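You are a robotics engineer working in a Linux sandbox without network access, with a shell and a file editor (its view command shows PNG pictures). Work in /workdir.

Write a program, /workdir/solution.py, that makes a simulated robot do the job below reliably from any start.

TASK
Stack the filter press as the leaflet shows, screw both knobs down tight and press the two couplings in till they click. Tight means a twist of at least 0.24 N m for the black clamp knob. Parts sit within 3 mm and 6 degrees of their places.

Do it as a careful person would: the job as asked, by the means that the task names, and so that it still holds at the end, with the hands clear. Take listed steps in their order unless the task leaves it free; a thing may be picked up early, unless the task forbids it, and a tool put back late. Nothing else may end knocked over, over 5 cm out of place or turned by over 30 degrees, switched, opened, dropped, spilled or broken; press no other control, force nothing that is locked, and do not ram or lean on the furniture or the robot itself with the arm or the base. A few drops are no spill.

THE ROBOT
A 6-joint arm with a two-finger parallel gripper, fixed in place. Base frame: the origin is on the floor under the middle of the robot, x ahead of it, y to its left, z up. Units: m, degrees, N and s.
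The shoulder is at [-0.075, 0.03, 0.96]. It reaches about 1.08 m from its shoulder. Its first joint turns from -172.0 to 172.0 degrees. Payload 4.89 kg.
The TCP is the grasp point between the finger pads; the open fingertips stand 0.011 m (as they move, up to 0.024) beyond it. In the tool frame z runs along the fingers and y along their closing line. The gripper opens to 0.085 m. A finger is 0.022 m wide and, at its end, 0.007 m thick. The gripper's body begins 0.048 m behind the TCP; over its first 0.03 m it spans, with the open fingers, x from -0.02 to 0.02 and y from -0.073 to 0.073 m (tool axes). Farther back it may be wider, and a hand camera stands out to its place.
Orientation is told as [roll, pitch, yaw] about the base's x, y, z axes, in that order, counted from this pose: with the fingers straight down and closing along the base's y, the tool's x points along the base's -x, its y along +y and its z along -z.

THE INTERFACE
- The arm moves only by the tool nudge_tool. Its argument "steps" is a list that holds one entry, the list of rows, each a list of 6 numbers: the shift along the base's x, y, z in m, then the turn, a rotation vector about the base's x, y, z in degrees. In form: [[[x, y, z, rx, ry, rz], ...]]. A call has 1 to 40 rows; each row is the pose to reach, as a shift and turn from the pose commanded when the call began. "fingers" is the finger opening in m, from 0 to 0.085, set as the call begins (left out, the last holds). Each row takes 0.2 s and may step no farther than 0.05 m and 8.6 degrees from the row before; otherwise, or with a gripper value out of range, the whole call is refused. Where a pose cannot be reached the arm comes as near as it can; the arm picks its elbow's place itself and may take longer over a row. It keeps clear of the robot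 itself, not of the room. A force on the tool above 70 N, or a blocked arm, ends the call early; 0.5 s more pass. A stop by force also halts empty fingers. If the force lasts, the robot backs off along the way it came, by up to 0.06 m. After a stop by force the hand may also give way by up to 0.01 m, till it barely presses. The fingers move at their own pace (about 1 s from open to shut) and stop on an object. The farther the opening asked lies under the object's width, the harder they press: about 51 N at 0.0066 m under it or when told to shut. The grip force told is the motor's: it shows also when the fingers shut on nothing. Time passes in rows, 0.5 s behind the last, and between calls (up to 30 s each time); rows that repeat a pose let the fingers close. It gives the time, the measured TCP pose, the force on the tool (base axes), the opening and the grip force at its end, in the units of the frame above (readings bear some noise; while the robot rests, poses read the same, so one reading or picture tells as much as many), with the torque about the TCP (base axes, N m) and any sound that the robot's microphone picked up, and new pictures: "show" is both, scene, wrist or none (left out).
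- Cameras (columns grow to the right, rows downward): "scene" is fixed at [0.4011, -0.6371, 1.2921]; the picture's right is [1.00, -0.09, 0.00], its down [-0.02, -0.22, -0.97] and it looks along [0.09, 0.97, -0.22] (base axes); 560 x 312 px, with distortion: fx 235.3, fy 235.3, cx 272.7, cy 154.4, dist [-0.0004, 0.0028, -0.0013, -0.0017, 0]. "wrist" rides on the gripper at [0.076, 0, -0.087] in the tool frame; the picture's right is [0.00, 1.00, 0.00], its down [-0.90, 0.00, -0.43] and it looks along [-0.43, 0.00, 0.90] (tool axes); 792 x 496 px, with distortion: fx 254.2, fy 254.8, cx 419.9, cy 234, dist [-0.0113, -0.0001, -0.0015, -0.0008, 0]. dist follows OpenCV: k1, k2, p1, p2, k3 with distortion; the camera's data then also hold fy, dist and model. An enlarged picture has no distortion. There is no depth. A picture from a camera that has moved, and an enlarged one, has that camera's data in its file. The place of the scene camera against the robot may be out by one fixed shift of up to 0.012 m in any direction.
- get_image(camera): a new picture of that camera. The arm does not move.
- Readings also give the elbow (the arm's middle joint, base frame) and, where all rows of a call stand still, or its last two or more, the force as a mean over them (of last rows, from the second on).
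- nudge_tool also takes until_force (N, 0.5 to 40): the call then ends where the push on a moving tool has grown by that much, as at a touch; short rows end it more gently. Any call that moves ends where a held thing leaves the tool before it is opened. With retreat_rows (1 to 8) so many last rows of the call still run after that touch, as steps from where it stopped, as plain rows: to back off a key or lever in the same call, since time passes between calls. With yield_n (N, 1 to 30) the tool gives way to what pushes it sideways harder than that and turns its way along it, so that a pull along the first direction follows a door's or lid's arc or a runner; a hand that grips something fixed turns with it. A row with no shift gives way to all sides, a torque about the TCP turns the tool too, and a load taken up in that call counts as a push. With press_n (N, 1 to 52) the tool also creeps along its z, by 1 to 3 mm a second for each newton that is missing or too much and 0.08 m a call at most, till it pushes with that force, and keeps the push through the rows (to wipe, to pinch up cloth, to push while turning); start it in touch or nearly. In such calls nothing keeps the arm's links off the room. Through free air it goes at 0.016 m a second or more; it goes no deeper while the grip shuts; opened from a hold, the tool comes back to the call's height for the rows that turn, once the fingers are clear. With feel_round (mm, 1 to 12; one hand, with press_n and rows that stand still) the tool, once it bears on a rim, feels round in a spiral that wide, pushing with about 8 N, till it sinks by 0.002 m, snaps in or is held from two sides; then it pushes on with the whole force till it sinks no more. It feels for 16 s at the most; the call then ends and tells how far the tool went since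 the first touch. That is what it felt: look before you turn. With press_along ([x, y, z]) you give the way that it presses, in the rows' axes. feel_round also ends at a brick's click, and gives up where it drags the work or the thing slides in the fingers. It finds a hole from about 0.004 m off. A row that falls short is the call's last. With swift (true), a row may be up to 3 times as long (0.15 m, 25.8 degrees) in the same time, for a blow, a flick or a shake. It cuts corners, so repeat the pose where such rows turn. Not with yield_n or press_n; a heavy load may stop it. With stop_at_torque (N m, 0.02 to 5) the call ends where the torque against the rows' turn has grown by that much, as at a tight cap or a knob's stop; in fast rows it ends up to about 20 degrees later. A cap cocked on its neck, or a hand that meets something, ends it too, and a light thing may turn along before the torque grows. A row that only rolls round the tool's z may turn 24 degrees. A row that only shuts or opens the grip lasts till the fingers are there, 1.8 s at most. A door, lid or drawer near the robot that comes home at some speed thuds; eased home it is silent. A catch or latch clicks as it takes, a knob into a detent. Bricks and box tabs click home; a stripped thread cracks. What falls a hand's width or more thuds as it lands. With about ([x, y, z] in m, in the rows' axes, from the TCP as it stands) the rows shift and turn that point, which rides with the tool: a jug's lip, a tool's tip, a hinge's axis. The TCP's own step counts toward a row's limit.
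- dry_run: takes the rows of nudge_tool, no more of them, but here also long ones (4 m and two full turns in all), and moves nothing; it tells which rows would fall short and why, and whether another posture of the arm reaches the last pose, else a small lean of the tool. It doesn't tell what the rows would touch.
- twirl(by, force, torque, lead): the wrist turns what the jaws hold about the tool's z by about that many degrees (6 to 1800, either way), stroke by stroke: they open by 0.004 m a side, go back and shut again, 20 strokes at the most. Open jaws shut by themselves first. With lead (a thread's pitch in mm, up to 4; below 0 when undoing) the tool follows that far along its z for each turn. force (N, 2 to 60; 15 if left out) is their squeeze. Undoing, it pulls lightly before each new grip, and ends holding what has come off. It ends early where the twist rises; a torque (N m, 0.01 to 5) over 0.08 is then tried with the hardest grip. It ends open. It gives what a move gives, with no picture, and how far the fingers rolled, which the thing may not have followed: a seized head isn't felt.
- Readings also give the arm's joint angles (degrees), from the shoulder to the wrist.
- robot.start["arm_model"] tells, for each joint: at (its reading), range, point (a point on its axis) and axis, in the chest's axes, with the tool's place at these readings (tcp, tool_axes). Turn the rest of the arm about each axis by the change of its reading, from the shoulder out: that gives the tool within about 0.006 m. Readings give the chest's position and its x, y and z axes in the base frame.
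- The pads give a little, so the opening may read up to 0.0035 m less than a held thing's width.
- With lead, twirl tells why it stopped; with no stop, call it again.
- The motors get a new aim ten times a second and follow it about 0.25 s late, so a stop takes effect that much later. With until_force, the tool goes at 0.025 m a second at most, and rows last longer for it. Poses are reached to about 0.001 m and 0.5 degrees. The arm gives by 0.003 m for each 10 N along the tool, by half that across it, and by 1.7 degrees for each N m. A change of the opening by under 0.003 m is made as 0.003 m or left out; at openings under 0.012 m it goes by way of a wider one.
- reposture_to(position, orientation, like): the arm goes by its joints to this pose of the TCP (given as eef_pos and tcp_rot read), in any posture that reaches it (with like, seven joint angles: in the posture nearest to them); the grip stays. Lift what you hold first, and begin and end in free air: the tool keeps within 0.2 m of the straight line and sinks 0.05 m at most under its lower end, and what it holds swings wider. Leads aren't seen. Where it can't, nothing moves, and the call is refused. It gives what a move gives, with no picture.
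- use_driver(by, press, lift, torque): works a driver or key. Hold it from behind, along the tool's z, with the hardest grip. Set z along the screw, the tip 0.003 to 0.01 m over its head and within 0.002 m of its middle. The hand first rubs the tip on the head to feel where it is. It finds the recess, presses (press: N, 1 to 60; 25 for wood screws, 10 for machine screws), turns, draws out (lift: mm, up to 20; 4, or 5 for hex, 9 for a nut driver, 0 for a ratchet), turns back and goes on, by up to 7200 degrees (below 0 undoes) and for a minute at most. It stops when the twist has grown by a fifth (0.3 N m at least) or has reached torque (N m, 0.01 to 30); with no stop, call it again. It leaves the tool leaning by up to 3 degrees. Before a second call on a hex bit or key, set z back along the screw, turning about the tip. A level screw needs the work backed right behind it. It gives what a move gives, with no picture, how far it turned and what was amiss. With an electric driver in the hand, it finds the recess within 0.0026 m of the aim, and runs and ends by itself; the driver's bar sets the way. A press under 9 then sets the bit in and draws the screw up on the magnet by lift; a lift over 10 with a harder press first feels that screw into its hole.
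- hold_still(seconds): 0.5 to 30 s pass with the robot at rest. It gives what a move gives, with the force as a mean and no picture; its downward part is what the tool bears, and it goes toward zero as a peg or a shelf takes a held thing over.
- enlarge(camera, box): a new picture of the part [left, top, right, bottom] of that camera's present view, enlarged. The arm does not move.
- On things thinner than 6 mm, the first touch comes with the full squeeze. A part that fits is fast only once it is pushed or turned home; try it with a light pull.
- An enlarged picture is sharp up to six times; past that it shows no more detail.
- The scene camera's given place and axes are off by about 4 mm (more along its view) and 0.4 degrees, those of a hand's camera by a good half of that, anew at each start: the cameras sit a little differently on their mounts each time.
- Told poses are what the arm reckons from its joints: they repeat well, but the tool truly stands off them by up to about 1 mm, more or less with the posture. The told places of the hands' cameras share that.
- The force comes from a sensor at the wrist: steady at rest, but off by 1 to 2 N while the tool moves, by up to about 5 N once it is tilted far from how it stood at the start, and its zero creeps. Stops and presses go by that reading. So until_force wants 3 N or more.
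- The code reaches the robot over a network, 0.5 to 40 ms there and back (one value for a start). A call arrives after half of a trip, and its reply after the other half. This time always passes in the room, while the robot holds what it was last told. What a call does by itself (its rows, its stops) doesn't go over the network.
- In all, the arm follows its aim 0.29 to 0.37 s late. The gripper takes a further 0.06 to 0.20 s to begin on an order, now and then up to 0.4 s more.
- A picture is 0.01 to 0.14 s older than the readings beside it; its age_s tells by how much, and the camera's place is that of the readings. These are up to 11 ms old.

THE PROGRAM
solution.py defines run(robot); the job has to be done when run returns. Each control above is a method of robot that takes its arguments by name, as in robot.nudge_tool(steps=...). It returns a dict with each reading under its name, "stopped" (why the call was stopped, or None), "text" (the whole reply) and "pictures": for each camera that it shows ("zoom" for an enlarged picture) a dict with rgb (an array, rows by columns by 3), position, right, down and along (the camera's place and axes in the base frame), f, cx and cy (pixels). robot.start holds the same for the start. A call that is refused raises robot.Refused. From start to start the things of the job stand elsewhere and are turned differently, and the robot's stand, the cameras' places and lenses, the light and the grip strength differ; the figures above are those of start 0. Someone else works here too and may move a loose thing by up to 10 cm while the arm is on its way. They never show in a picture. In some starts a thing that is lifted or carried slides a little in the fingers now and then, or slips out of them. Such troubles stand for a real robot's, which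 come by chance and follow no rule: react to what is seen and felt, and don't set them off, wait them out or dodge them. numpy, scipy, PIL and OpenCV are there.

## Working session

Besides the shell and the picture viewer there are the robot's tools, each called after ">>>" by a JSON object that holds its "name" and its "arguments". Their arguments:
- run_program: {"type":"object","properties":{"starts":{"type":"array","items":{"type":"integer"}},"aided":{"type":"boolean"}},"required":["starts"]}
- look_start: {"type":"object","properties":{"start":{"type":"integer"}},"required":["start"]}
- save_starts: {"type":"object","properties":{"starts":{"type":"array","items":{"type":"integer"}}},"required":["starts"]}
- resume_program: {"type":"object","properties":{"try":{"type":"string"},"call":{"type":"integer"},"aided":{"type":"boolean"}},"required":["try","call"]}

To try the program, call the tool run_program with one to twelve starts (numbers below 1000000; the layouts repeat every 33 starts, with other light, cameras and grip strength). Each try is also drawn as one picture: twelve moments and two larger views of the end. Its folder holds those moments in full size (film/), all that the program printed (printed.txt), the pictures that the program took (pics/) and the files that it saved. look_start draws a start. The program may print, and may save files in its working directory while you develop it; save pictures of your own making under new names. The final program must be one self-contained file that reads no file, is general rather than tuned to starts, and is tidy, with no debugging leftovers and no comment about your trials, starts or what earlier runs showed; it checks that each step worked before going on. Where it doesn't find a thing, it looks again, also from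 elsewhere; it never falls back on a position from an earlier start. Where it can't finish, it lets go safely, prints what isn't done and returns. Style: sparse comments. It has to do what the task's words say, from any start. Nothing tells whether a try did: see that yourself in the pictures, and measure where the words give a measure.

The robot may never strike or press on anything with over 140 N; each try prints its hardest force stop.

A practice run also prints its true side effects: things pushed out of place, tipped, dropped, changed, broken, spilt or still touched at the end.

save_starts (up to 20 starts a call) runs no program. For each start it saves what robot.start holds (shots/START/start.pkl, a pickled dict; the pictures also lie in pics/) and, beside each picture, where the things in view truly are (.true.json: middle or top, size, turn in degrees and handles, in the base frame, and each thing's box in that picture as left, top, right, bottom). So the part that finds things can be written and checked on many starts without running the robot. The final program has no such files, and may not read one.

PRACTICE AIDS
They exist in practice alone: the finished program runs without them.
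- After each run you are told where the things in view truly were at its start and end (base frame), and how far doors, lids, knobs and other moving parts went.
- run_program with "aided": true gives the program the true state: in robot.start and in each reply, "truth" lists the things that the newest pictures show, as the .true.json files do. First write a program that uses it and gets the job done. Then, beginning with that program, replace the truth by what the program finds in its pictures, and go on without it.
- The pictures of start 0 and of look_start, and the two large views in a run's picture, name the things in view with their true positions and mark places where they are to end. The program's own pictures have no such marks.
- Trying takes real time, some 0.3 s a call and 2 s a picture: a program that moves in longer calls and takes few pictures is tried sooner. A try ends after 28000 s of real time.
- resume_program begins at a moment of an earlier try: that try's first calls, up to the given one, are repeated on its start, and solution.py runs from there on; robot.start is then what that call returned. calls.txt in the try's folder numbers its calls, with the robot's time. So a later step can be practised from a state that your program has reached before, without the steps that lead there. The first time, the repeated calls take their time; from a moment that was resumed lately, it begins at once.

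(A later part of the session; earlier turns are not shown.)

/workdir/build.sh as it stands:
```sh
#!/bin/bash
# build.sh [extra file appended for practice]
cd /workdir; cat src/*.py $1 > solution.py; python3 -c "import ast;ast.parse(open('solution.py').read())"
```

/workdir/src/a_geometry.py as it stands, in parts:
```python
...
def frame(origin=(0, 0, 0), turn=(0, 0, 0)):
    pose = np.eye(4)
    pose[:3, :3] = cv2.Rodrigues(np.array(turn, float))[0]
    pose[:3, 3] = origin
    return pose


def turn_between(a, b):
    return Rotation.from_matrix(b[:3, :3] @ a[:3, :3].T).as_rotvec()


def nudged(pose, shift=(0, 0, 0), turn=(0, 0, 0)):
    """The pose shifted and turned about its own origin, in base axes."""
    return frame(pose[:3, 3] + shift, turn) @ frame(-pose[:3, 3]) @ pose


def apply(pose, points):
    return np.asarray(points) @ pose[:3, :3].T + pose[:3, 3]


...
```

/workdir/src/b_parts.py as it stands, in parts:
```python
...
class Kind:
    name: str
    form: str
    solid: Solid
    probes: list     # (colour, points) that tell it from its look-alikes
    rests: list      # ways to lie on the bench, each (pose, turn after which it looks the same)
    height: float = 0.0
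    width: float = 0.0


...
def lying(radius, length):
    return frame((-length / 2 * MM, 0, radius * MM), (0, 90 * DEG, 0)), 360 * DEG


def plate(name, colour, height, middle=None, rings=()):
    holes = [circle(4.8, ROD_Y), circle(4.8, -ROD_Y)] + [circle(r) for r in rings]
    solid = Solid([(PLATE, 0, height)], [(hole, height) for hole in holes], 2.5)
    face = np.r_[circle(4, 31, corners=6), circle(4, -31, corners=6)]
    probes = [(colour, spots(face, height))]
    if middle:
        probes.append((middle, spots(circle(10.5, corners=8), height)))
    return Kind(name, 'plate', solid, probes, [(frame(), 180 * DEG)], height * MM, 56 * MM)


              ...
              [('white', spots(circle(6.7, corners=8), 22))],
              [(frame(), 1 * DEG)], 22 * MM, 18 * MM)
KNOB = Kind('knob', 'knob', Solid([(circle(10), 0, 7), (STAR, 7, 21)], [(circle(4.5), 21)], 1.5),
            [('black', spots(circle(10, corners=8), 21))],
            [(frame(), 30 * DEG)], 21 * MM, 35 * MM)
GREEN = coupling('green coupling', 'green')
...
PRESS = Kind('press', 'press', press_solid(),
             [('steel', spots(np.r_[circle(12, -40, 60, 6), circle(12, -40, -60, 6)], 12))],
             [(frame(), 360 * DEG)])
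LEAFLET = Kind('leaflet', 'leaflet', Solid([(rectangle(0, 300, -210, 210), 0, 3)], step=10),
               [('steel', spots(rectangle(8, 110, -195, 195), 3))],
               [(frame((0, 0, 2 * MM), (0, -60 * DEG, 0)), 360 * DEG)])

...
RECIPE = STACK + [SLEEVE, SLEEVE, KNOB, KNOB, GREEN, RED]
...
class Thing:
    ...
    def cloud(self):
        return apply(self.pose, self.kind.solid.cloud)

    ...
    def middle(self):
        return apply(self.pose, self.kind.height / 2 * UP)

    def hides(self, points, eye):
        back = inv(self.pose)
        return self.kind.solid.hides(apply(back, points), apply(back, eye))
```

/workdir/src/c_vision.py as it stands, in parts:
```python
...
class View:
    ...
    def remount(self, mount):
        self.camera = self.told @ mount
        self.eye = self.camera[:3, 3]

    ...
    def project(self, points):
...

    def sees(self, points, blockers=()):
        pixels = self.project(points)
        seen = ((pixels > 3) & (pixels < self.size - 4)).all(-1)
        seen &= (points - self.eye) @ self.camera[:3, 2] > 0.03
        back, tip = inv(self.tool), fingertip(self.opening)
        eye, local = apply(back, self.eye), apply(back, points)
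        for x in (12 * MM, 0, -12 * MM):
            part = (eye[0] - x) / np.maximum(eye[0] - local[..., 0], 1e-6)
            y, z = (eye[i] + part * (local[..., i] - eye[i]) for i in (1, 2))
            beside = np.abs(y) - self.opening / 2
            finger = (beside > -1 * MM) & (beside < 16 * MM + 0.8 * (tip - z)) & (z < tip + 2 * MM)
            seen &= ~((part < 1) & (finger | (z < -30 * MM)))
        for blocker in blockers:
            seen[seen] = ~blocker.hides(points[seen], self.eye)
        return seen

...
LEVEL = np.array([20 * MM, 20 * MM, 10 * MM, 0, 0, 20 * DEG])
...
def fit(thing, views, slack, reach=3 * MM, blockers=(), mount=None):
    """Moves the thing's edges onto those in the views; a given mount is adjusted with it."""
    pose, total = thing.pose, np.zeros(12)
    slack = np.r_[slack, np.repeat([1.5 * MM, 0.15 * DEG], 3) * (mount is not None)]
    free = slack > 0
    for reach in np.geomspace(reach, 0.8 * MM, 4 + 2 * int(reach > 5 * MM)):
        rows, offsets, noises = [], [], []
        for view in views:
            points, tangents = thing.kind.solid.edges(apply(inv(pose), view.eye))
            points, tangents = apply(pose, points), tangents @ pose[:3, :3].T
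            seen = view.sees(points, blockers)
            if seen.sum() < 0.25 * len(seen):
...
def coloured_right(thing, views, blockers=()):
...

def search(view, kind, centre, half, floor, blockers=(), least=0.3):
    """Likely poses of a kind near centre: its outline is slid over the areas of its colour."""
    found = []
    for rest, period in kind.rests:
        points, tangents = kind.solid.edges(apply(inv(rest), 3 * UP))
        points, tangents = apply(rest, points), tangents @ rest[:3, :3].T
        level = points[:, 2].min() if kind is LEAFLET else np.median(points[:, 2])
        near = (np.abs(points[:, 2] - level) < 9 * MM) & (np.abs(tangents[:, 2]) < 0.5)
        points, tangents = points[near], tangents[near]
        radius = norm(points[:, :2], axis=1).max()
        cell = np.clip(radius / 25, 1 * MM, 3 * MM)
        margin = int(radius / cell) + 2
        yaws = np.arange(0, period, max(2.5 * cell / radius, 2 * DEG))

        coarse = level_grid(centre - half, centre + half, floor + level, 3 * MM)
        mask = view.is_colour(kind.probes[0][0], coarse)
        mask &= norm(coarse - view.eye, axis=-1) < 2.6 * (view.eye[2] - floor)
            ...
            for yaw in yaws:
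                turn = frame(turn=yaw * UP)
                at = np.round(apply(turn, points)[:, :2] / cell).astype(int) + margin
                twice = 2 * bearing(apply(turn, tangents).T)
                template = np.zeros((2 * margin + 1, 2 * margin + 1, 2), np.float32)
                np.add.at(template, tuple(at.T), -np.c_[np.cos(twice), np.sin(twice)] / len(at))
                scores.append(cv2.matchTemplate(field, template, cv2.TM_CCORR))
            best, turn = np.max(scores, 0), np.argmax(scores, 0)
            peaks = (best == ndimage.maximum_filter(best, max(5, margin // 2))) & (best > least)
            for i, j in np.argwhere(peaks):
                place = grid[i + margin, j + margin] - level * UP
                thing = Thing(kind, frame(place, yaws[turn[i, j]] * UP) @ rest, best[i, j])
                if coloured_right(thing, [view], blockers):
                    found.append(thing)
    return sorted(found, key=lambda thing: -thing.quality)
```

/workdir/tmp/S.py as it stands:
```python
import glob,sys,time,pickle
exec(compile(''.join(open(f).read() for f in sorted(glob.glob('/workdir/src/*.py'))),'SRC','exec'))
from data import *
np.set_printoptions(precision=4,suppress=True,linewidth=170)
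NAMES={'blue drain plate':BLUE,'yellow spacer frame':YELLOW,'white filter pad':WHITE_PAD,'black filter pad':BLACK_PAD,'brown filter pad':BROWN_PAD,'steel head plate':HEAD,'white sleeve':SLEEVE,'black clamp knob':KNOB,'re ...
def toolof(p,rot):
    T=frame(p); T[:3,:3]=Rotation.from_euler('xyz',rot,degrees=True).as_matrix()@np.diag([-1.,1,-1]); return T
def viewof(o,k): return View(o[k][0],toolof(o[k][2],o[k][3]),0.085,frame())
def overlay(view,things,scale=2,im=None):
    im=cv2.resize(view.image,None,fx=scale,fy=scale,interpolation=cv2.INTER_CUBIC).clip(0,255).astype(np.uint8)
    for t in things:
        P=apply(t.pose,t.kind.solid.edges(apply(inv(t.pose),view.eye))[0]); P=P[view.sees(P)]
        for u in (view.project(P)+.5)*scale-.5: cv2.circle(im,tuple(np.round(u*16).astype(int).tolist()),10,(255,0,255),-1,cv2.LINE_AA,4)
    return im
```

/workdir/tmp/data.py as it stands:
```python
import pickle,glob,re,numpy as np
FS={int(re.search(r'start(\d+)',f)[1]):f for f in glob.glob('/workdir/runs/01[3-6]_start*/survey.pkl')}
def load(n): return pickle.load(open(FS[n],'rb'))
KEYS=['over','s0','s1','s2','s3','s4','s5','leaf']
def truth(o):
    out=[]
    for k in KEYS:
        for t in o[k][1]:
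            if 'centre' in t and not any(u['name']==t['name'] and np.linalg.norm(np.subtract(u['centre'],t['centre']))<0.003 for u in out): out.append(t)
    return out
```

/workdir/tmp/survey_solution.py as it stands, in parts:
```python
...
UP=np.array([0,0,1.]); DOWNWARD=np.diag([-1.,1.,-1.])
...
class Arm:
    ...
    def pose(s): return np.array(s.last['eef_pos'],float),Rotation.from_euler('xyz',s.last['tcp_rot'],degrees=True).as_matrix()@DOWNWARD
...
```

```bash
cd /workdir; python3 - <<'EOF'
import re
p='src/b_parts.py'; s=open(p).read()
s=s.replace("rests: list      # ways to lie on the bench, each (pose, turn after which it looks the same)","rests: list      # ways to lie on the bench: pose, height of its outline, period of its turn")
s=s.replace("(0, 90 * DEG, 0)), 360 * DEG","(0, 90 * DEG, 0)), radius * MM, 360 * DEG")
s=s.replace("    return Kind(name, 'plate', solid, probes, [(frame(), 180 * DEG)], height * MM, 56 * MM)","    rests = [(frame(), height * MM, 180 * DEG)]\n    return Kind(name, 'plate', solid, probes, rests, height * MM, 56 * MM)")
s=s.replace("[(frame(), 1 * DEG)]","[(frame(), 22 * MM, 1 * DEG)]").replace("[(frame(), 30 * DEG)]","[(frame(), 21 * MM, 30 * DEG)]").replace("[(frame(), 360 * DEG)]","[(frame(), 12 * MM, 360 * DEG)]").replace("(0, -60 * DEG, 0)), 360 * DEG)]","(0, -60 * DEG, 0)), 3 * MM, 360 * DEG)]")
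open(p,'w').write(s)
p='src/c_vision.py'; s=open(p).read()
s=s.replace("for rest, period in kind.rests:","for rest, level, period in kind.rests:")
s=s.replace("""        level = points[:, 2].min() if kind is LEAFLET else np.median(points[:, 2])
        near = (np.abs(points[:, 2] - level) < 9 * MM) & (np.abs(tangents[:, 2]) < 0.5)
""","""        near = (np.abs(points[:, 2] - level - 4 * MM) < 5 * MM) & (np.abs(tangents[:, 2]) < 0.5)
""")
s=s.replace("blockers=(), least=0.3):","blockers=()):").replace("(best > least)","(best > 0.14)")
s=s.rstrip('\n')+'''


def recognise(kind, views, centre, half, floor, blockers=(), lifts=(0, 13 * MM)):
    """All things of a kind near centre, on the floor or lifted off it, the surest first."""
    tried, found = [], []
    for view in views:
        for guess in search(view, kind, centre, half, floor + np.mean(lifts), blockers)[:6]:
            ray = guess.middle - view.eye
            for lift in lifts:
                start = Thing(kind, nudged(guess.pose, ray / ray[2] * (lift - np.mean(lifts))))
                if any(start.same_as(other, 3 * MM) for other in tried):
                    continue
                thing = fit(start, views, LEVEL, 4 * MM + 2 * kind.solid.step, blockers)
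                tried += [start, thing]
                if (thing.quality > 0.5 and abs(thing.cloud[:, 2].min() - floor - lift) < 8 * MM
                        and coloured_right(thing, views, blockers)):
                    found.append(thing)
    distinct = []
    for thing in sorted(found, key=lambda thing: -thing.quality):
        if all(norm(thing.middle - other.middle) > 0.8 * kind.width for other in distinct):
            distinct.append(thing)
    return distinct


'''
open(p,'w').write(s)
p='src/b_parts.py'; s=open(p).read()
s=s.replace('''    def hides(self, points, eye):
        back''','''    def same_as(self, other, tolerance):
        gaps = norm(self.cloud[::8, None] - other.cloud, axis=2).min(1)
        return gaps.max() < tolerance + self.kind.solid.step / 2

    def hides(self, points, eye):
        back''')
s=s.replace("[(frame(), 12 * MM, 360 * DEG)])","[(frame(), 12 * MM, 360 * DEG)], width=120 * MM)").replace("3 * MM, 360 * DEG)])","3 * MM, 360 * DEG)], width=420 * MM)")
open(p,'w').write(s)
EOF
cat > tmp/t3.py <<'EOF'
import sys; sys.path.insert(0,'tmp')
from S import *
for n in map(int,sys.argv[1:]):
    o=load(n); T=[t for t in truth(o) if t['name'] in NAMES]; t0=time.time()
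    ov=viewof(o,'over'); vs=[viewof(o,k) for k in ['s0','s1','s2','s3','s4','s5']]
    P=recognise(PRESS,[ov],np.array([0.6,0.1,0]),0.7,0.74,lifts=(0,))
    if not P: print(n,'NO PRESS'); continue
    P2=recognise(PRESS,vs,P[0].middle,0.15,0.74,lifts=(0,)); p=P2[0]; floor=p.pose[2,3]; t1=time.time()
    L=recognise(LEAFLET,vs,apply(p.pose,[0.2,0,0]),0.3,floor,[p],lifts=(0,)); t2=time.time()
    line=f"{n} press {[round(x.quality,2) for x in P]} {[round(x.quality,2) for x in P2]} d{norm(P[0].middle-p.middle)*1e3:.1f} z{floor:.4f} leaf {[(round(x.quality,2),*apply(inv(p.pose),x.pose[:3,3]).round(3)) for x in L]}".replace('np.float64','')
    qs=[];es=[]
    for kind in dict.fromkeys(RECIPE):
        F=recognise(kind,vs,p.middle,0.55,floor,[p]+L[:1]); mine=[t for t in T if NAMES[t['name']] is kind]
        for t in mine:
            m=[x for x in F if norm(x.middle[:2]-t['centre'][:2])<0.006]
            if m: qs.append((round(m[0].quality,2),kind.name)); es.append((round(1e3*norm(m[0].middle-t['centre']),1),kind.name))
            else: line+=f"\n   MISS {kind.name} {t['centre']}"
        for x in F:
            if all(norm(x.middle[:2]-t['centre'][:2])>0.006 for t in mine): line+=f"\n   FP {kind.name} q{x.quality:.2f} {apply(inv(p.pose),x.middle).round(3)}"
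    print(line.split('\n')[0],str((min(qs),max(es))).replace('np.float64',''),'t %.1f %.1f %.1f'%(t1-t0,t2-t1,time.time()-t2),*line.split('\n')[1:],flush=True)
EOF
export OMP_NUM_THREADS=1; (python3 tmp/t3.py 1 2 3 4 5 > tmp/o1 2>&1 & python3 tmp/t3.py 7 11 12 16 17 > tmp/o2 2>&1; wait); cat tmp/o1 tmp/o2
```

```text
1 press [(0.76)] [(0.58)] d6.9 z0.7424 leaf [((0.74), (0.162), (-0.007), (0.006)), ((0.6), (0.46), (-0.18), (0.002))] (((0.56), 'black pad'), ((5.5), 'black pad')) t 8.6 3.7 24.6    MISS brown pad [0.554, 0.3, 0.756]
2 press [(0.72)] [(0.78)] d7.4 z0.7391 leaf [((0.95), (0.164), (-0.051), (0.004))] (((0.74), 'green coupling'), ((4.4), 'knob')) t 4.5 6.7 23.7    MISS white pad [0.699, -0.336, 0.756]    MISS black pad [0.789, -0.342, 0.756]    FP sleeve q0.62 [-0.094 -0.457  0.019]    FP sleeve q0.57 [ 0.066 -0.456  0.02 ]    FP sleeve q0.56 [-0.05  -0.456  0.019]    FP sleeve q0.53 [-0.054 -0.307  0.021]
3 NO PRESS
4 press [(0.79), (0.56)] [(0.62)] d8.3 z0.7430 leaf [((0.52), (0.27), (-0.114), (0.001))] (((0.62), 'white pad'), ((7.8), 'sleeve')) t 7.6 5.3 30.7    FP sleeve q0.56 [-0.057 -0.452  0.025]
5 press [(0.82), (0.57)] [(0.75)] d4.9 z0.7418 leaf [((0.87), (0.142), (0.008), (0.003)), ((0.6), (0.481), (-0.171), (0.006))] (((0.66), 'black pad'), ((4.0), 'blue plate')) t 7.8 4.6 28.9    FP sleeve q0.59 [ 0.137 -0.241  0.018]    FP sleeve q0.57 [ 0.065 -0.455  0.019]    FP knob q0.50 [-0.023 -0.264  0.022]
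7 press [(0.73)] [(0.66)] d5.2 z0.7406 leaf [((0.51), (0.398), (-0.177), (0.001))] (((0.6), 'black pad'), ((9.4), 'brown pad')) t 4.8 7.0 25.3    MISS white pad [0.69, -0.293, 0.756]    FP white pad q0.68 [ 0.437 -0.005 -0.001]    FP sleeve q0.51 [-0.166 -0.301  0.019]
11 press [(0.81)] [(0.74)] d5.7 z0.7406 leaf [((1.0), (0.155), (0.067), (0.004))] (((0.68), 'green coupling'), ((3.3), 'yellow frame')) t 8.2 5.7 26.9    MISS white pad [0.714, 0.356, 0.756]    MISS black pad [0.78, 0.417, 0.756]    MISS brown pad [0.648, 0.294, 0.756]    FP sleeve q0.58 [ 0.187 -0.275  0.022]    FP sleeve q0.55 [-0.052 -0.455  0.021]    FP knob q0.53 [ 0.165 -0.003  0.012]    FP red coupling q0.57 [-0.137  0.189  0.019]
12 press [(0.78)] [(0.62)] d5.1 z0.7445 leaf [((0.8), (0.15), (-0.022), (0.003))] (((0.61), 'black pad'), ((9.2), 'black pad')) t 8.1 5.4 23.7    MISS blue plate [0.463, 0.727, 0.745]    FP blue plate q0.76 [0.067 0.195 0.006]    FP sleeve q0.60 [-0.262 -0.21   0.007]    FP sleeve q0.58 [-0.263 -0.206  0.028]    FP sleeve q0.56 [ 0.02  -0.452  0.023]    FP sleeve q0.54 [ 0.106 -0.391  0.025]    MISS knob [0.869, 0.468, 0.75]    FP knob q0.67 [ 0.169 -0.271  0.014]
16 press [(0.85), (0.52)] [(0.7)] d4.9 z0.7403 leaf [] (((0.67), 'red coupling'), ((3.6), 'red coupling')) t 7.7 5.3 31.3    MISS black pad [0.863, 0.341, 0.756]    FP sleeve q0.55 [ 0.129 -0.28   0.02 ]    FP sleeve q0.54 [0.233 0.173 0.022]    FP sleeve q0.51 [ 0.149 -0.367  0.024]
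17 press [(0.7)] [(0.55)] d4.5 z0.7388 leaf [((0.68), (0.149), (0.001), (-0.0))] (((0.51), 'black pad'), ((9.5), 'brown pad')) t 6.1 4.3 27.4    MISS blue plate [0.825, -0.356, 0.745]    MISS yellow frame [0.736, -0.237, 0.745]    MISS yellow frame [0.99, -0.359, 0.745]    MISS sleeve [0.202, -0.547, 0.751]    FP sleeve q0.66 [-0.188 -0.293  0.005]    FP sleeve q0.62 [-0.19  -0.279  0.018]    FP sleeve q0.52 [ 0.072 -0.455  0.022]    FP sleeve q0.50 [ 0.027 -0.456  0.022]
```

```bash
cd /workdir; cat > tmp/t4.py <<'EOF'
import sys; sys.path.insert(0,'tmp')
from S import *
for n in range(1,33):
    o=load(n); T=[t for t in truth(o) if t['name'] in NAMES]
    vs=[viewof(o,k) for k in ['s0','s1','s2','s3','s4','s5']]; m=frame()
    th=[Thing(NAMES[t['name']],frame(np.array(t['centre'])-UP*t['size'][2]/2,UP*t['yaw']*DEG)) for t in T if NAMES[t['name']] in(BLUE,YELLOW,BROWN_PAD)]
    # mount from single-view displacements with the truth held
    A=[];B=[]
    for t in th:
        for v in vs:
            if not v.sees(t.cloud).all(): continue
            F=search(v,t.kind,t.middle,0.09,t.pose[2,3]); F=[f for f in F if norm(f.middle-t.middle)<0.02]
            if not F: continue
            u=fit(F[0],[v],FLAT,4*MM)
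            if u.quality<0.8: continue
            P=t.middle[None]; px=v.project(P); J=[]
            for i in range(6):
                d=np.eye(6)[i]*1e-5; v.remount(frame(d[:3],d[3:])); J.append((v.project(P)-px)[0]/1e-5)
            v.remount(frame()); A.append(np.array(J).T); B.append((v.project(u.middle[None])-px)[0])
    A=np.vstack(A);B=np.concatenate(B); x=np.linalg.lstsq(A,B,rcond=None)[0]; p=o['s0'][0]
    print(n,p['model'],round(p['f']),np.round(p['dist'],3),(x[:3]*1e3).round(1),(x[3:]/DEG).round(2),'rms px %.2f -> %.2f'%(B.std(),(B-A@x).std()),len(B)//2)
EOF
python3 tmp/t4.py
```

```text
1 radial 254 [-0.011 -0.    -0.002 -0.001  0.   ] [ 1.2 -2.4  3.3] [-0.07  0.03  0.21] rms px 1.10 -> 0.16 21
2 radial 254 [-0.011 -0.    -0.002 -0.001  0.   ] [ 0.5 -1.3 -1.3] [-0.05 -0.12 -0.06] rms px 0.44 -> 0.24 19
3 radial 254 [-0.011 -0.    -0.002 -0.001  0.   ] [ 0.3 -0.1  0.5] [ 0.33  0.14 -0.12] rms px 1.42 -> 0.28 19
4 radial 254 [-0.011 -0.    -0.002 -0.001  0.   ] [0.5 0.9 2. ] [0.01 0.35 0.11] rms px 0.86 -> 0.28 23
5 radial 254 [-0.011 -0.    -0.002 -0.001  0.   ] [ 1.  -0.7  0.6] [-0.19 -0.21 -0.06] rms px 1.02 -> 0.22 20
6 radial 254 [-0.011 -0.    -0.002 -0.001  0.   ] [-2.7  0.9  0.1] [-0.05  0.22  0.26] rms px 0.77 -> 0.24 22
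7 radial 254 [-0.011 -0.    -0.002 -0.001  0.   ] [-0.6 -1.4 -0.3] [-0.03 -0.24  0.31] rms px 1.00 -> 0.26 20
8 radial 254 [-0.011 -0.    -0.002 -0.001  0.   ] [ 3.2 -0.9  1.6] [ 0.02 -0.16 -0.19] rms px 0.89 -> 0.25 23
9 radial 254 [-0.011 -0.    -0.002 -0.001  0.   ] [ 1.1 -0.8 -1.4] [ 0.22  0.04 -0.  ] rms px 1.63 -> 0.21 20
10 radial 254 [-0.011 -0.    -0.002 -0.001  0.   ] [-1.5  0.3  1.3] [-0.21  0.08  0.26] rms px 1.21 -> 0.30 20
11 radial 254 [-0.011 -0.    -0.002 -0.001  0.   ] [1.2 1.3 0.2] [-0.04 -0.04  0.05] rms px 0.46 -> 0.31 21
12 radial 254 [-0.011 -0.    -0.002 -0.001  0.   ] [1.1 1.8 4.4] [0.03 0.06 0.16] rms px 1.30 -> 0.23 21
13 radial 254 [-0.011 -0.    -0.002 -0.001  0.   ] [-1.2 -0.3  1.3] [ 0.17 -0.13  0.14] rms px 0.68 -> 0.23 20
14 radial 254 [-0.011 -0.    -0.002 -0.001  0.   ] [-0.5 -1.5  3.7] [ 0.18 -0.06  0.29] rms px 1.09 -> 0.19 20
15 radial 254 [-0.011 -0.    -0.002 -0.001  0.   ] [ 0.7 -0.7 -0.4] [ 0.13 -0.28  0.1 ] rms px 0.49 -> 0.18 19
16 radial 254 [-0.011 -0.    -0.002 -0.001  0.   ] [-0.4 -2.7  0.4] [-0.   -0.09 -0.1 ] rms px 0.47 -> 0.16 22
17 radial 254 [-0.011 -0.    -0.002 -0.001  0.   ] [-0.2  0.1 -3.5] [-0.03  0.22  0.27] rms px 1.60 -> 0.35 21
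18 radial 254 [-0.011 -0.    -0.002 -0.001  0.   ] [-0.1 -2.   1.2] [-0.02  0.04  0.15] rms px 0.62 -> 0.21 21
19 radial 254 [-0.011 -0.    -0.002 -0.001  0.   ] [ 0.9  2.  -0.1] [ 0.15  0.29 -0.17] rms px 1.12 -> 0.22 19
20 radial 254 [-0.011 -0.    -0.002 -0.001  0.   ] [0.6 0.2 0.2] [ 0.27  0.24 -0.02] rms px 1.74 -> 0.28 23
21 radial 254 [-0.011 -0.    -0.002 -0.001  0.   ] [-2.7  2.   2.4] [0.04 0.3  0.02] rms px 0.77 -> 0.19 20
22 radial 254 [-0.011 -0.    -0.002 -0.001  0.   ] [ 0.5 -3.2  1.4] [ 0.1  -0.14 -0.18] rms px 0.88 -> 0.22 22
23 radial 254 [-0.011 -0.    -0.002 -0.001  0.   ] [-0.3 -1.4 -0.5] [-0.29 -0.04 -0.01] rms px 0.57 -> 0.21 25
24 radial 254 [-0.011 -0.    -0.002 -0.001  0.   ] [-1.1 -1.9  2.2] [ 0.14 -0.04 -0.01] rms px 0.57 -> 0.24 21
25 radial 254 [-0.011 -0.    -0.002 -0.001  0.   ] [-0.9  0.3  0.5] [ 0.13  0.1  -0.02] rms px 0.37 -> 0.23 20
26 radial 254 [-0.011 -0.    -0.002 -0.001  0.   ] [1.8 1.5 1.8] [0.22 0.01 0.21] rms px 0.79 -> 0.19 24
27 radial 254 [-0.011 -0.    -0.002 -0.001  0.   ] [-0.7 -1.5  0.7] [0.06 0.16 0.18] rms px 0.87 -> 0.17 23
28 radial 254 [-0.011 -0.    -0.002 -0.001  0.   ] [-0.7  0.6  1.9] [-0.2  -0.31  0.14] rms px 2.66 -> 0.17 20
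29 radial 254 [-0.011 -0.    -0.002 -0.001  0.   ] [ 1.5 -2.8  6.7] [ 0.26 -0.22 -0.21] rms px 1.65 -> 0.30 19
30 radial 254 [-0.011 -0.    -0.002 -0.001  0.   ] [ 1.5  1.3 -1.2] [ 0.16  0.   -0.18] rms px 0.93 -> 0.22 18
31 radial 254 [-0.011 -0.    -0.002 -0.001  0.   ] [2.1 0.2 0.2] [-0.08 -0.13 -0.03] rms px 0.39 -> 0.21 19
32 radial 254 [-0.011 -0.    -0.002 -0.001  0.   ] [ 0.1 -2.6  1.9] [-0.1   0.54 -0.35] rms px 2.21 -> 0.22 19
```

```bash
cd /workdir
sed -i 's/^for n in range(1,33):/M={}\nfor n in range(1,33):/; s/^    print(n,p.*/    M[n]=frame(x[:3],x[3:]); pickle.dump(M,open("tmp\/mounts.pkl","wb"))/' tmp/t4.py; python3 tmp/t4.py
cat >> tmp/S.py <<'EOF'
MOUNTS=pickle.load(open('/workdir/tmp/mounts.pkl','rb'))
def cview(o,k,n): v=viewof(o,k); v.remount(MOUNTS[n]); return v
EOF
sed -i 's/np.repeat(\[1.5 \* MM, 0.15 \* DEG\], 3)/np.repeat([6 * MM, 0.6 * DEG], 3)/' src/c_vision.py
cat > tmp/t3.py <<'EOF'
import sys; sys.path.insert(0,'tmp')
from S import *
for n in map(int,sys.argv[1:]):
    o=load(n); T=[t for t in truth(o) if t['name'] in NAMES]; t0=time.time()
    vs=[cview(o,k,n) for k in ['s0','s1','s2','s3','s4','s5']]
    P2=recognise(PRESS,vs,np.mean([t['centre'] for t in T],0),0.2,0.74,lifts=(0,)); p=P2[0]; floor=0.74; t1=time.time()
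    L=recognise(LEAFLET,vs,apply(p.pose,[0.2,0,0]),0.3,floor,[p],lifts=(0,)); t2=time.time()
    line=f"{n} press {[float(round(x.quality,2)) for x in P2]} z{p.pose[2,3]:.4f} leaf {[np.r_[x.quality,apply(inv(p.pose),x.pose[:3,3])[:2]].round(2).tolist() for x in L]}"
    qs=[];es=[]
    for kind in dict.fromkeys(RECIPE):
        F=recognise(kind,vs,p.middle,0.55,floor,[p]+L[:1]); mine=[t for t in T if NAMES[t['name']] is kind]
        for t in mine:
            m=[x for x in F if norm(x.middle[:2]-t['centre'][:2])<0.006]
            if m: qs.append((float(round(m[0].quality,2)),kind.name)); es.append((float(round(1e3*norm(m[0].middle-t['centre']),1)),kind.name))
            else: line+=f"\n MISS {kind.name} {apply(inv(p.pose),t['centre']).round(3)}"
        for x in F:
            if all(norm(x.middle[:2]-t['centre'][:2])>0.006 for t in mine): line+=f"\n FP {kind.name} q{x.quality:.2f} {apply(inv(p.pose),x.middle).round(3)}"
    print(line.split('\n')[0],min(qs),max(es),'t %.1f %.1f %.1f'%(t1-t0,t2-t1,time.time()-t2),*line.split('\n')[1:],flush=True)
EOF
export OMP_NUM_THREADS=1; (python3 tmp/t3.py 1 2 3 4 5 > tmp/o1 2>&1 & python3 tmp/t3.py 7 11 12 16 17 > tmp/o2 2>&1; wait); cat tmp/o1 tmp/o2
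```

```text
1 press [0.72] z0.7397 leaf [[0.97, 0.16, -0.01], [0.6, 0.46, -0.18]] (0.53, 'black pad') (12.2, 'black pad') t 6.1 3.7 25.3  MISS white pad [-0.078 -0.166  0.016]  MISS brown pad [-0.169 -0.17   0.016]  FP sleeve q0.59 [ 0.066 -0.455  0.02 ]  FP sleeve q0.56 [ 0.022 -0.455  0.02 ]  FP sleeve q0.53 [-0.05  -0.455  0.02 ]
2 press [0.78] z0.7408 leaf [[1.0, 0.16, -0.05]] (0.78, 'green coupling') (0.9, 'sleeve') t 3.2 6.1 22.1  MISS white pad [-0.024 -0.176  0.015]  MISS black pad [ 0.066 -0.182  0.015]  MISS brown pad [-0.113 -0.17   0.015]  FP sleeve q0.59 [-0.05  -0.455  0.02 ]  FP sleeve q0.58 [ 0.066 -0.454  0.02 ]  FP sleeve q0.57 [-0.094 -0.455  0.02 ]  FP sleeve q0.52 [ 0.002 -0.491  0.009]
3 press [0.77] z0.7402 leaf [[0.98, 0.15, 0.01], [0.54, 0.51, -0.14]] (0.76, 'green coupling') (1.5, 'knob') t 5.8 3.5 24.1  MISS white pad [-0.032 -0.185  0.016]  MISS black pad [ 0.056 -0.206  0.016]  MISS brown pad [-0.119 -0.163  0.016]  FP sleeve q0.60 [ 0.021 -0.453  0.022]  FP sleeve q0.56 [ 0.011 -0.478  0.02 ]  FP knob q0.63 [0.167 0.096 0.009]
4 press [0.78] z0.7398 leaf [[0.65, 0.43, 0.0]] (0.75, 'green coupling') (2.6, 'sleeve') t 5.4 5.2 28.1  MISS white pad [-0.02  -0.175  0.016]  MISS black pad [ 0.07  -0.175  0.016]  MISS brown pad [-0.111 -0.174  0.016]  FP sleeve q0.60 [ 0.064 -0.456  0.021]  FP sleeve q0.58 [-0.052 -0.456  0.02 ]  FP sleeve q0.54 [-0.096 -0.456  0.021]  FP green coupling q0.52 [-0.144 -0.066  0.009]
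5 press [0.79] z0.7404 leaf [[0.97, 0.14, 0.01]] (0.71, 'green coupling') (1.0, 'sleeve') t 4.8 4.2 27.4  MISS white pad [-0.02  -0.175  0.016]  MISS black pad [ 0.069 -0.175  0.016]  FP sleeve q0.59 [ 0.137 -0.242  0.022]
7 press [0.78] z0.7408 leaf [[0.99, 0.16, -0.04]] (0.76, 'black pad') (2.1, 'head plate') t 3.0 6.6 21.9  MISS white pad [-0.033 -0.183  0.015]  FP sleeve q0.61 [ 0.072 -0.562  0.012]
11 press [0.76] z0.7406 leaf [[0.97, 0.16, 0.07]] (0.51, 'black pad') (8.3, 'black pad') t 6.3 6.1 25.4  MISS brown pad [-0.107 -0.19   0.015]  FP sleeve q0.55 [ 0.193 -0.275  0.021]  FP sleeve q0.51 [-0.096 -0.456  0.02 ]  FP red coupling q0.60 [-0.138  0.187  0.023]
12 press [0.75] z0.7400 leaf [[1.0, 0.15, -0.02], [0.68, 0.41, 0.26]] (0.75, 'green coupling') (1.5, 'head plate') t 5.2 4.7 22.1  MISS black pad [ 0.045 -0.17   0.016]  MISS brown pad [-0.135 -0.155  0.016]  FP sleeve q0.62 [ 0.109 -0.384  0.024]  FP sleeve q0.53 [-0.052 -0.455  0.021]
16 press [0.8] z0.7400 leaf [] (0.5, 'black pad') (7.8, 'black pad') t 5.7 4.9 28.1  MISS white pad [-0.012 -0.204  0.016]  MISS brown pad [-0.101 -0.198  0.016]  FP sleeve q0.56 [ 0.152 -0.372  0.022]  FP sleeve q0.53 [ 0.128 -0.28   0.022]  FP sleeve q0.52 [ 0.064 -0.454  0.022]  FP knob q0.53 [0.158 0.136 0.01 ]
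17 press [0.78] z0.7394 leaf [[1.0, 0.15, 0.0]] (0.69, 'red coupling') (2.4, 'green coupling') t 5.7 3.8 24.3  MISS white pad [-0.062 -0.184  0.017]  MISS brown pad [-0.151 -0.197  0.017]  FP sleeve q0.61 [-0.195 -0.274  0.02 ]  FP sleeve q0.54 [-0.05  -0.455  0.022]  FP sleeve q0.53 [ 0.093 -0.261  0.021]
```

```bash
cd /workdir; python3 - <<'EOF'
p='src/c_vision.py'; s=open(p).read()
s=s.replace("""                if (thing.quality > 0.5 and abs(thing.cloud[:, 2].min() - floor - lift) < 8 * MM
                        and coloured_right(thing, views, blockers)):
""","""                resting = -5 * MM < thing.cloud[:, 2].min() - floor < max(lifts) + 5 * MM
                if thing.quality > 0.62 and resting and coloured_right(thing, views, blockers):
""")
open(p,'w').write(s)
EOF
export OMP_NUM_THREADS=1; python3 -m cProfile -s tottime tmp/t3.py 4 2>&1 | head -24 | cut -c1-200
cat > tmp/t5.py <<'EOF'
import sys; sys.path.insert(0,'tmp')
from S import *
ims=[]
for n in (4,16):
    o=load(n); T=[t for t in truth(o) if t['name'] in NAMES]
    vs=[cview(o,k,n) for k in ['s0','s1','s2','s3','s4','s5']]
    p=recognise(PRESS,vs,np.mean([t['centre'] for t in T],0),0.2,0.74,lifts=(0,))[0]
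    for v in vs:
        print(n,v.tone,[np.r_[x.quality,apply(inv(p.pose),x.pose[:3,3])[:2]].round(2).tolist() for x in search(v,LEAFLET,apply(p.pose,[0.2,0,0]),0.3,0.74,[p])[:3]])
    ims.append(np.hstack([vs[2].image,vs[4].image]))
cv2.imwrite('tmp/m.png',np.vstack(ims)[...,::-1])
EOF
python3 tmp/t5.py
```

```text
4 press [0.78] z0.7398 leaf [[0.65, 0.43, 0.0]] (0.74, 'black pad') (2.6, 'sleeve') t 6.1 5.7 31.8
         11954909 function calls (11918832 primitive calls) in 43.934 seconds

   Ordered by: internal time

   ncalls  tottime  percall  cumtime  percall filename:lineno(function)
    11793   16.649    0.001   16.649    0.001 {matchTemplate}
   383627    5.031    0.000    5.031    0.000 {method 'reduce' of 'numpy.ufunc' objects}
    46104    4.790    0.000    6.932    0.000 SRC:102(hides)
    57516    2.274    0.000    3.041    0.000 SRC:283(project)
    18149    1.340    0.000    3.841    0.000 SRC:230(same_as)
    18353    1.294    0.000    8.548    0.000 SRC:294(sees)
     8363    1.215    0.000    4.871    0.001 SRC:320(edge_offsets)
   194350    0.785    0.000    0.805    0.000 SRC:50(apply)
    30800    0.696    0.000    0.696    0.000 {remap}
      352    0.634    0.002   16.503    0.047 SRC:349(fit)
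    59941    0.544    0.000    0.742    0.000 _index_tricks_impl.py:344(__getitem__)
    12714    0.489    0.000    3.887    0.000 SRC:113(edges)
    33452    0.460    0.000    1.095    0.000 SRC:332(<genexpr>)
       72    0.409    0.006   22.925    0.318 SRC:403(search)
    43806    0.398    0.000    2.868    0.000 _linalg.py:2623(norm)
    64458    0.328    0.000    0.733    0.000 _linalg.py:557(inv)
    71668    0.322    0.000    0.367    0.000 shape_base.py:380(stack)
   165177    0.305    0.000    0.305    0.000 SRC:302(<genexpr>)
4 [-0.1573 -0.103   5.2324] []
4 [-0.1563 -0.1025  5.282 ] []
4 [-0.1575 -0.1024  5.3307] []
4 [-0.1677 -0.1179  4.9397] [[0.88, 0.14, -0.04], [0.69, 0.47, -0.07], [0.63, 0.46, -0.16]]
4 [-0.1599 -0.1084  5.104 ] [[0.55, 0.35, -0.04], [0.5, 0.43, -0.0], [0.47, 0.25, 0.0]]
4 [-0.1534 -0.1031  5.3096] [[0.88, 0.14, -0.03], [0.67, 0.47, 0.1], [0.64, 0.38, 0.07]]
16 [-0.1104 -0.1181  5.3466] []
16 [-0.1104 -0.1181  5.3472] []
16 [-0.1094 -0.1173  5.3819] []
16 [-0.116  -0.1276  5.1544] [[0.95, 0.37, 0.23], [0.9, 0.14, 0.03], [0.88, 0.3, -0.32]]
16 [-0.1106 -0.1224  5.2327] [[0.88, 0.35, -0.24], [0.64, 0.4, 0.07], [0.55, 0.25, 0.09]]
16 [-0.1062 -0.1176  5.436 ] [[0.79, 0.14, 0.04], [0.7, 0.5, 0.06], [0.57, 0.35, 0.14]][ WARN:0@21.388] global loadsave.cpp:1063 imwrite_ Unsupported depth image for selected encoder is fallbacked to CV_8U.
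```

View /workdir/tmp/m.png

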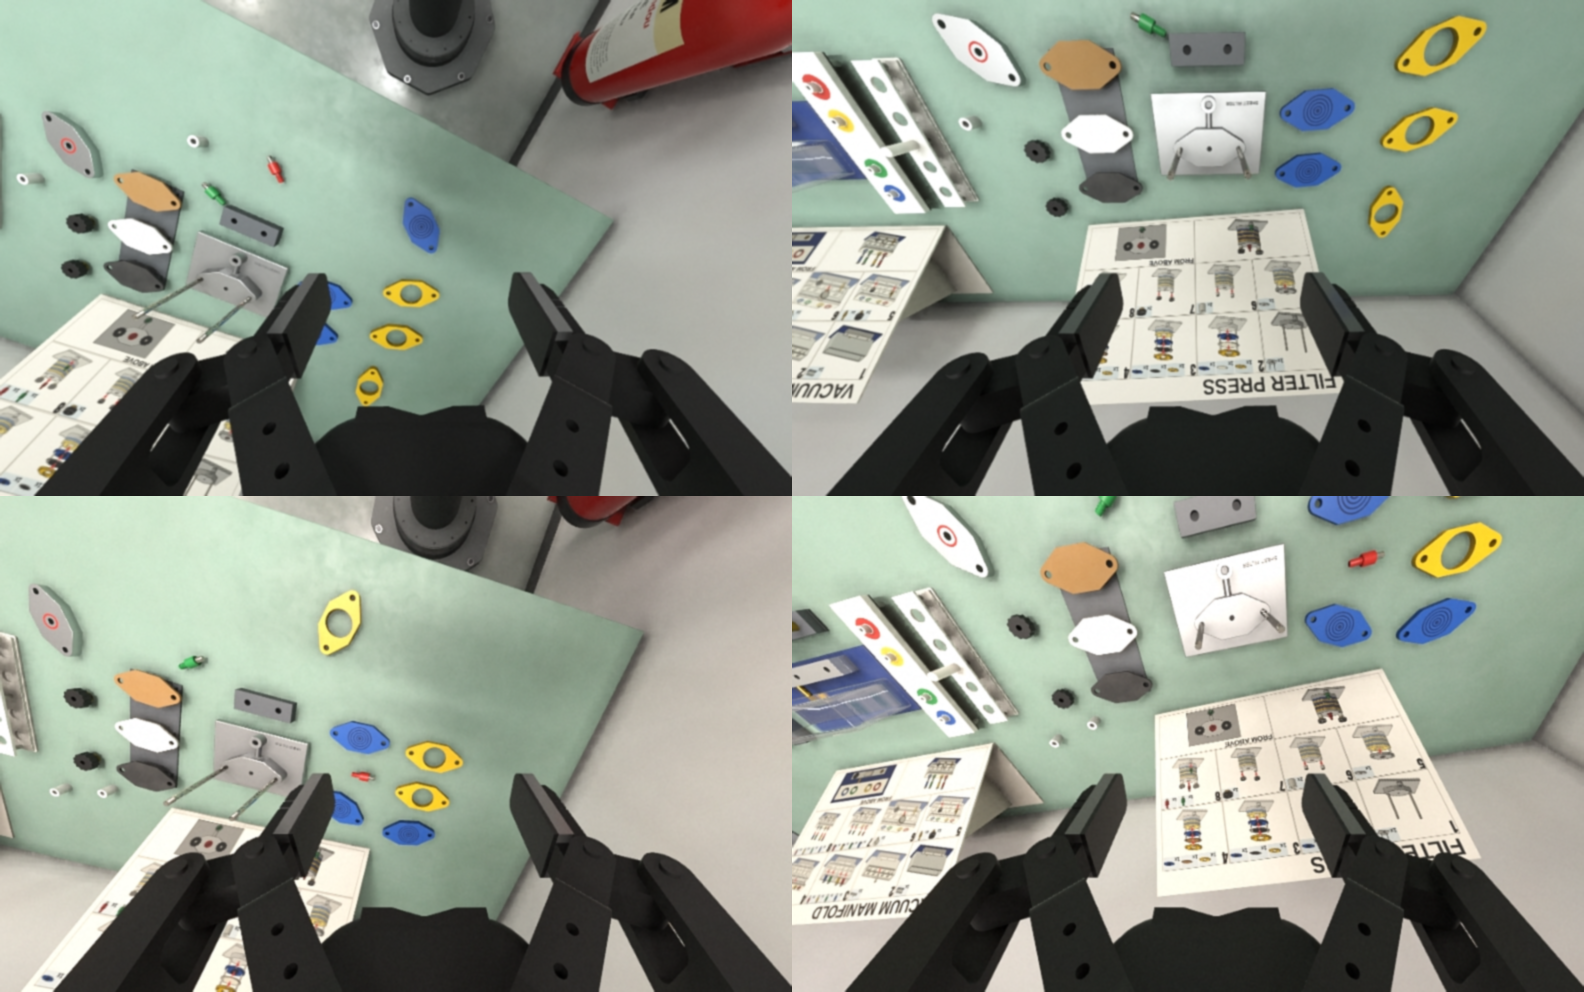

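```bash
cd /workdir; cat > tmp/t5.py <<'EOF'
import sys; sys.path.insert(0,'tmp')
from S import *
ims=[]
for n in (4,16):
    o=load(n); T=[t for t in truth(o) if t['name'] in NAMES]
    vs=[cview(o,k,n) for k in ['s0','s1','s2','s3','s4','s5']]
    p=recognise(PRESS,vs[1:2],np.mean([t['centre'] for t in T],0),0.2,0.74,lifts=(0,))[0]
    g=[x for x in search(vs[3],LEAFLET,apply(p.pose,[0.2,0,0]),0.3,0.74,[p]) if apply(inv(p.pose),x.pose[:3,3])[0]<0.2][0]
    for slack in (LEVEL,FLAT):
      for reach in (0.024,0.012,0.006):
        u=fit(g,vs,slack,reach,[p]); print(n,reach,round(u.quality,2),(u.pose[:3,3]-g.pose[:3,3])*1e3,turn_between(g.pose,u.pose)/DEG)
    ims.append(np.hstack([overlay(vs[3],[g],1),overlay(vs[4],[u],1)]))
cv2.imwrite('tmp/m.png',np.vstack(ims)[...,::-1])
EOF
python3 tmp/t5.py
```

```text
4 0.024 0.38 [-5.1202  7.9343 -0.1697] [-0.      0.      0.4696]
4 0.012 0.38 [-4.1725  7.4139 -0.4676] [-0.    -0.     0.478]
4 0.006 0.4 [-1.3899  4.6868 -0.1638] [-0.     -0.      0.5341]
4 0.024 0.38 [-4.6302  7.4593  0.    ] [-0.     -0.      0.4647]
4 0.012 0.38 [-4.3622  7.1902  0.    ] [-0.     -0.      0.4541]
4 0.006 0.4 [-1.4299  4.5473  0.    ] [-0.     -0.      0.4996]
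16 0.024 0.38 [-6.7197 -2.7923 13.476 ] [ 0.     -0.      0.0827]
16 0.012 0.39 [-2.9855 -5.6503 12.6341] [ 0.     -0.      0.1408]
16 0.006 0.28 [ 0.3533 -4.385   5.9354] [-0.      0.      0.1056]
16 0.024 0.27 [-1.1519  1.0505  0.    ] [ 0.     -0.      0.1392]
16 0.012 0.26 [-0.9943  0.855   0.    ] [-0.      0.      0.1542]
16 0.006 0.25 [ 1.3291 -1.2675  0.    ] [-0.     -0.      0.1476]
```

```bash
cd /workdir; python3 - <<'EOF'
import sys,json,glob; sys.path.insert(0,'tmp')
from data import *
for n in range(33):
    L=[t for t in truth(load(n)) if t['name']=='leaflet']
    for f in glob.glob(f'shots/{n}/**/*.true.json',recursive=True):
        d=json.load(open(f)); L+=[t for t in (d if isinstance(d,list) else d.get('things',[])) if t['name']=='leaflet']
    if L: print(n,L[0]['size'],L[0]['centre'][2],end=' | ')
EOF
cat >> tmp/t5.py <<'EOF'
EOF
```

```text
3 [0.42, 0.193, 0.265] 0.873 | 7 [0.42, 0.193, 0.265] 0.873 | 30 [0.42, 0.193, 0.265] 0.873 | 
```

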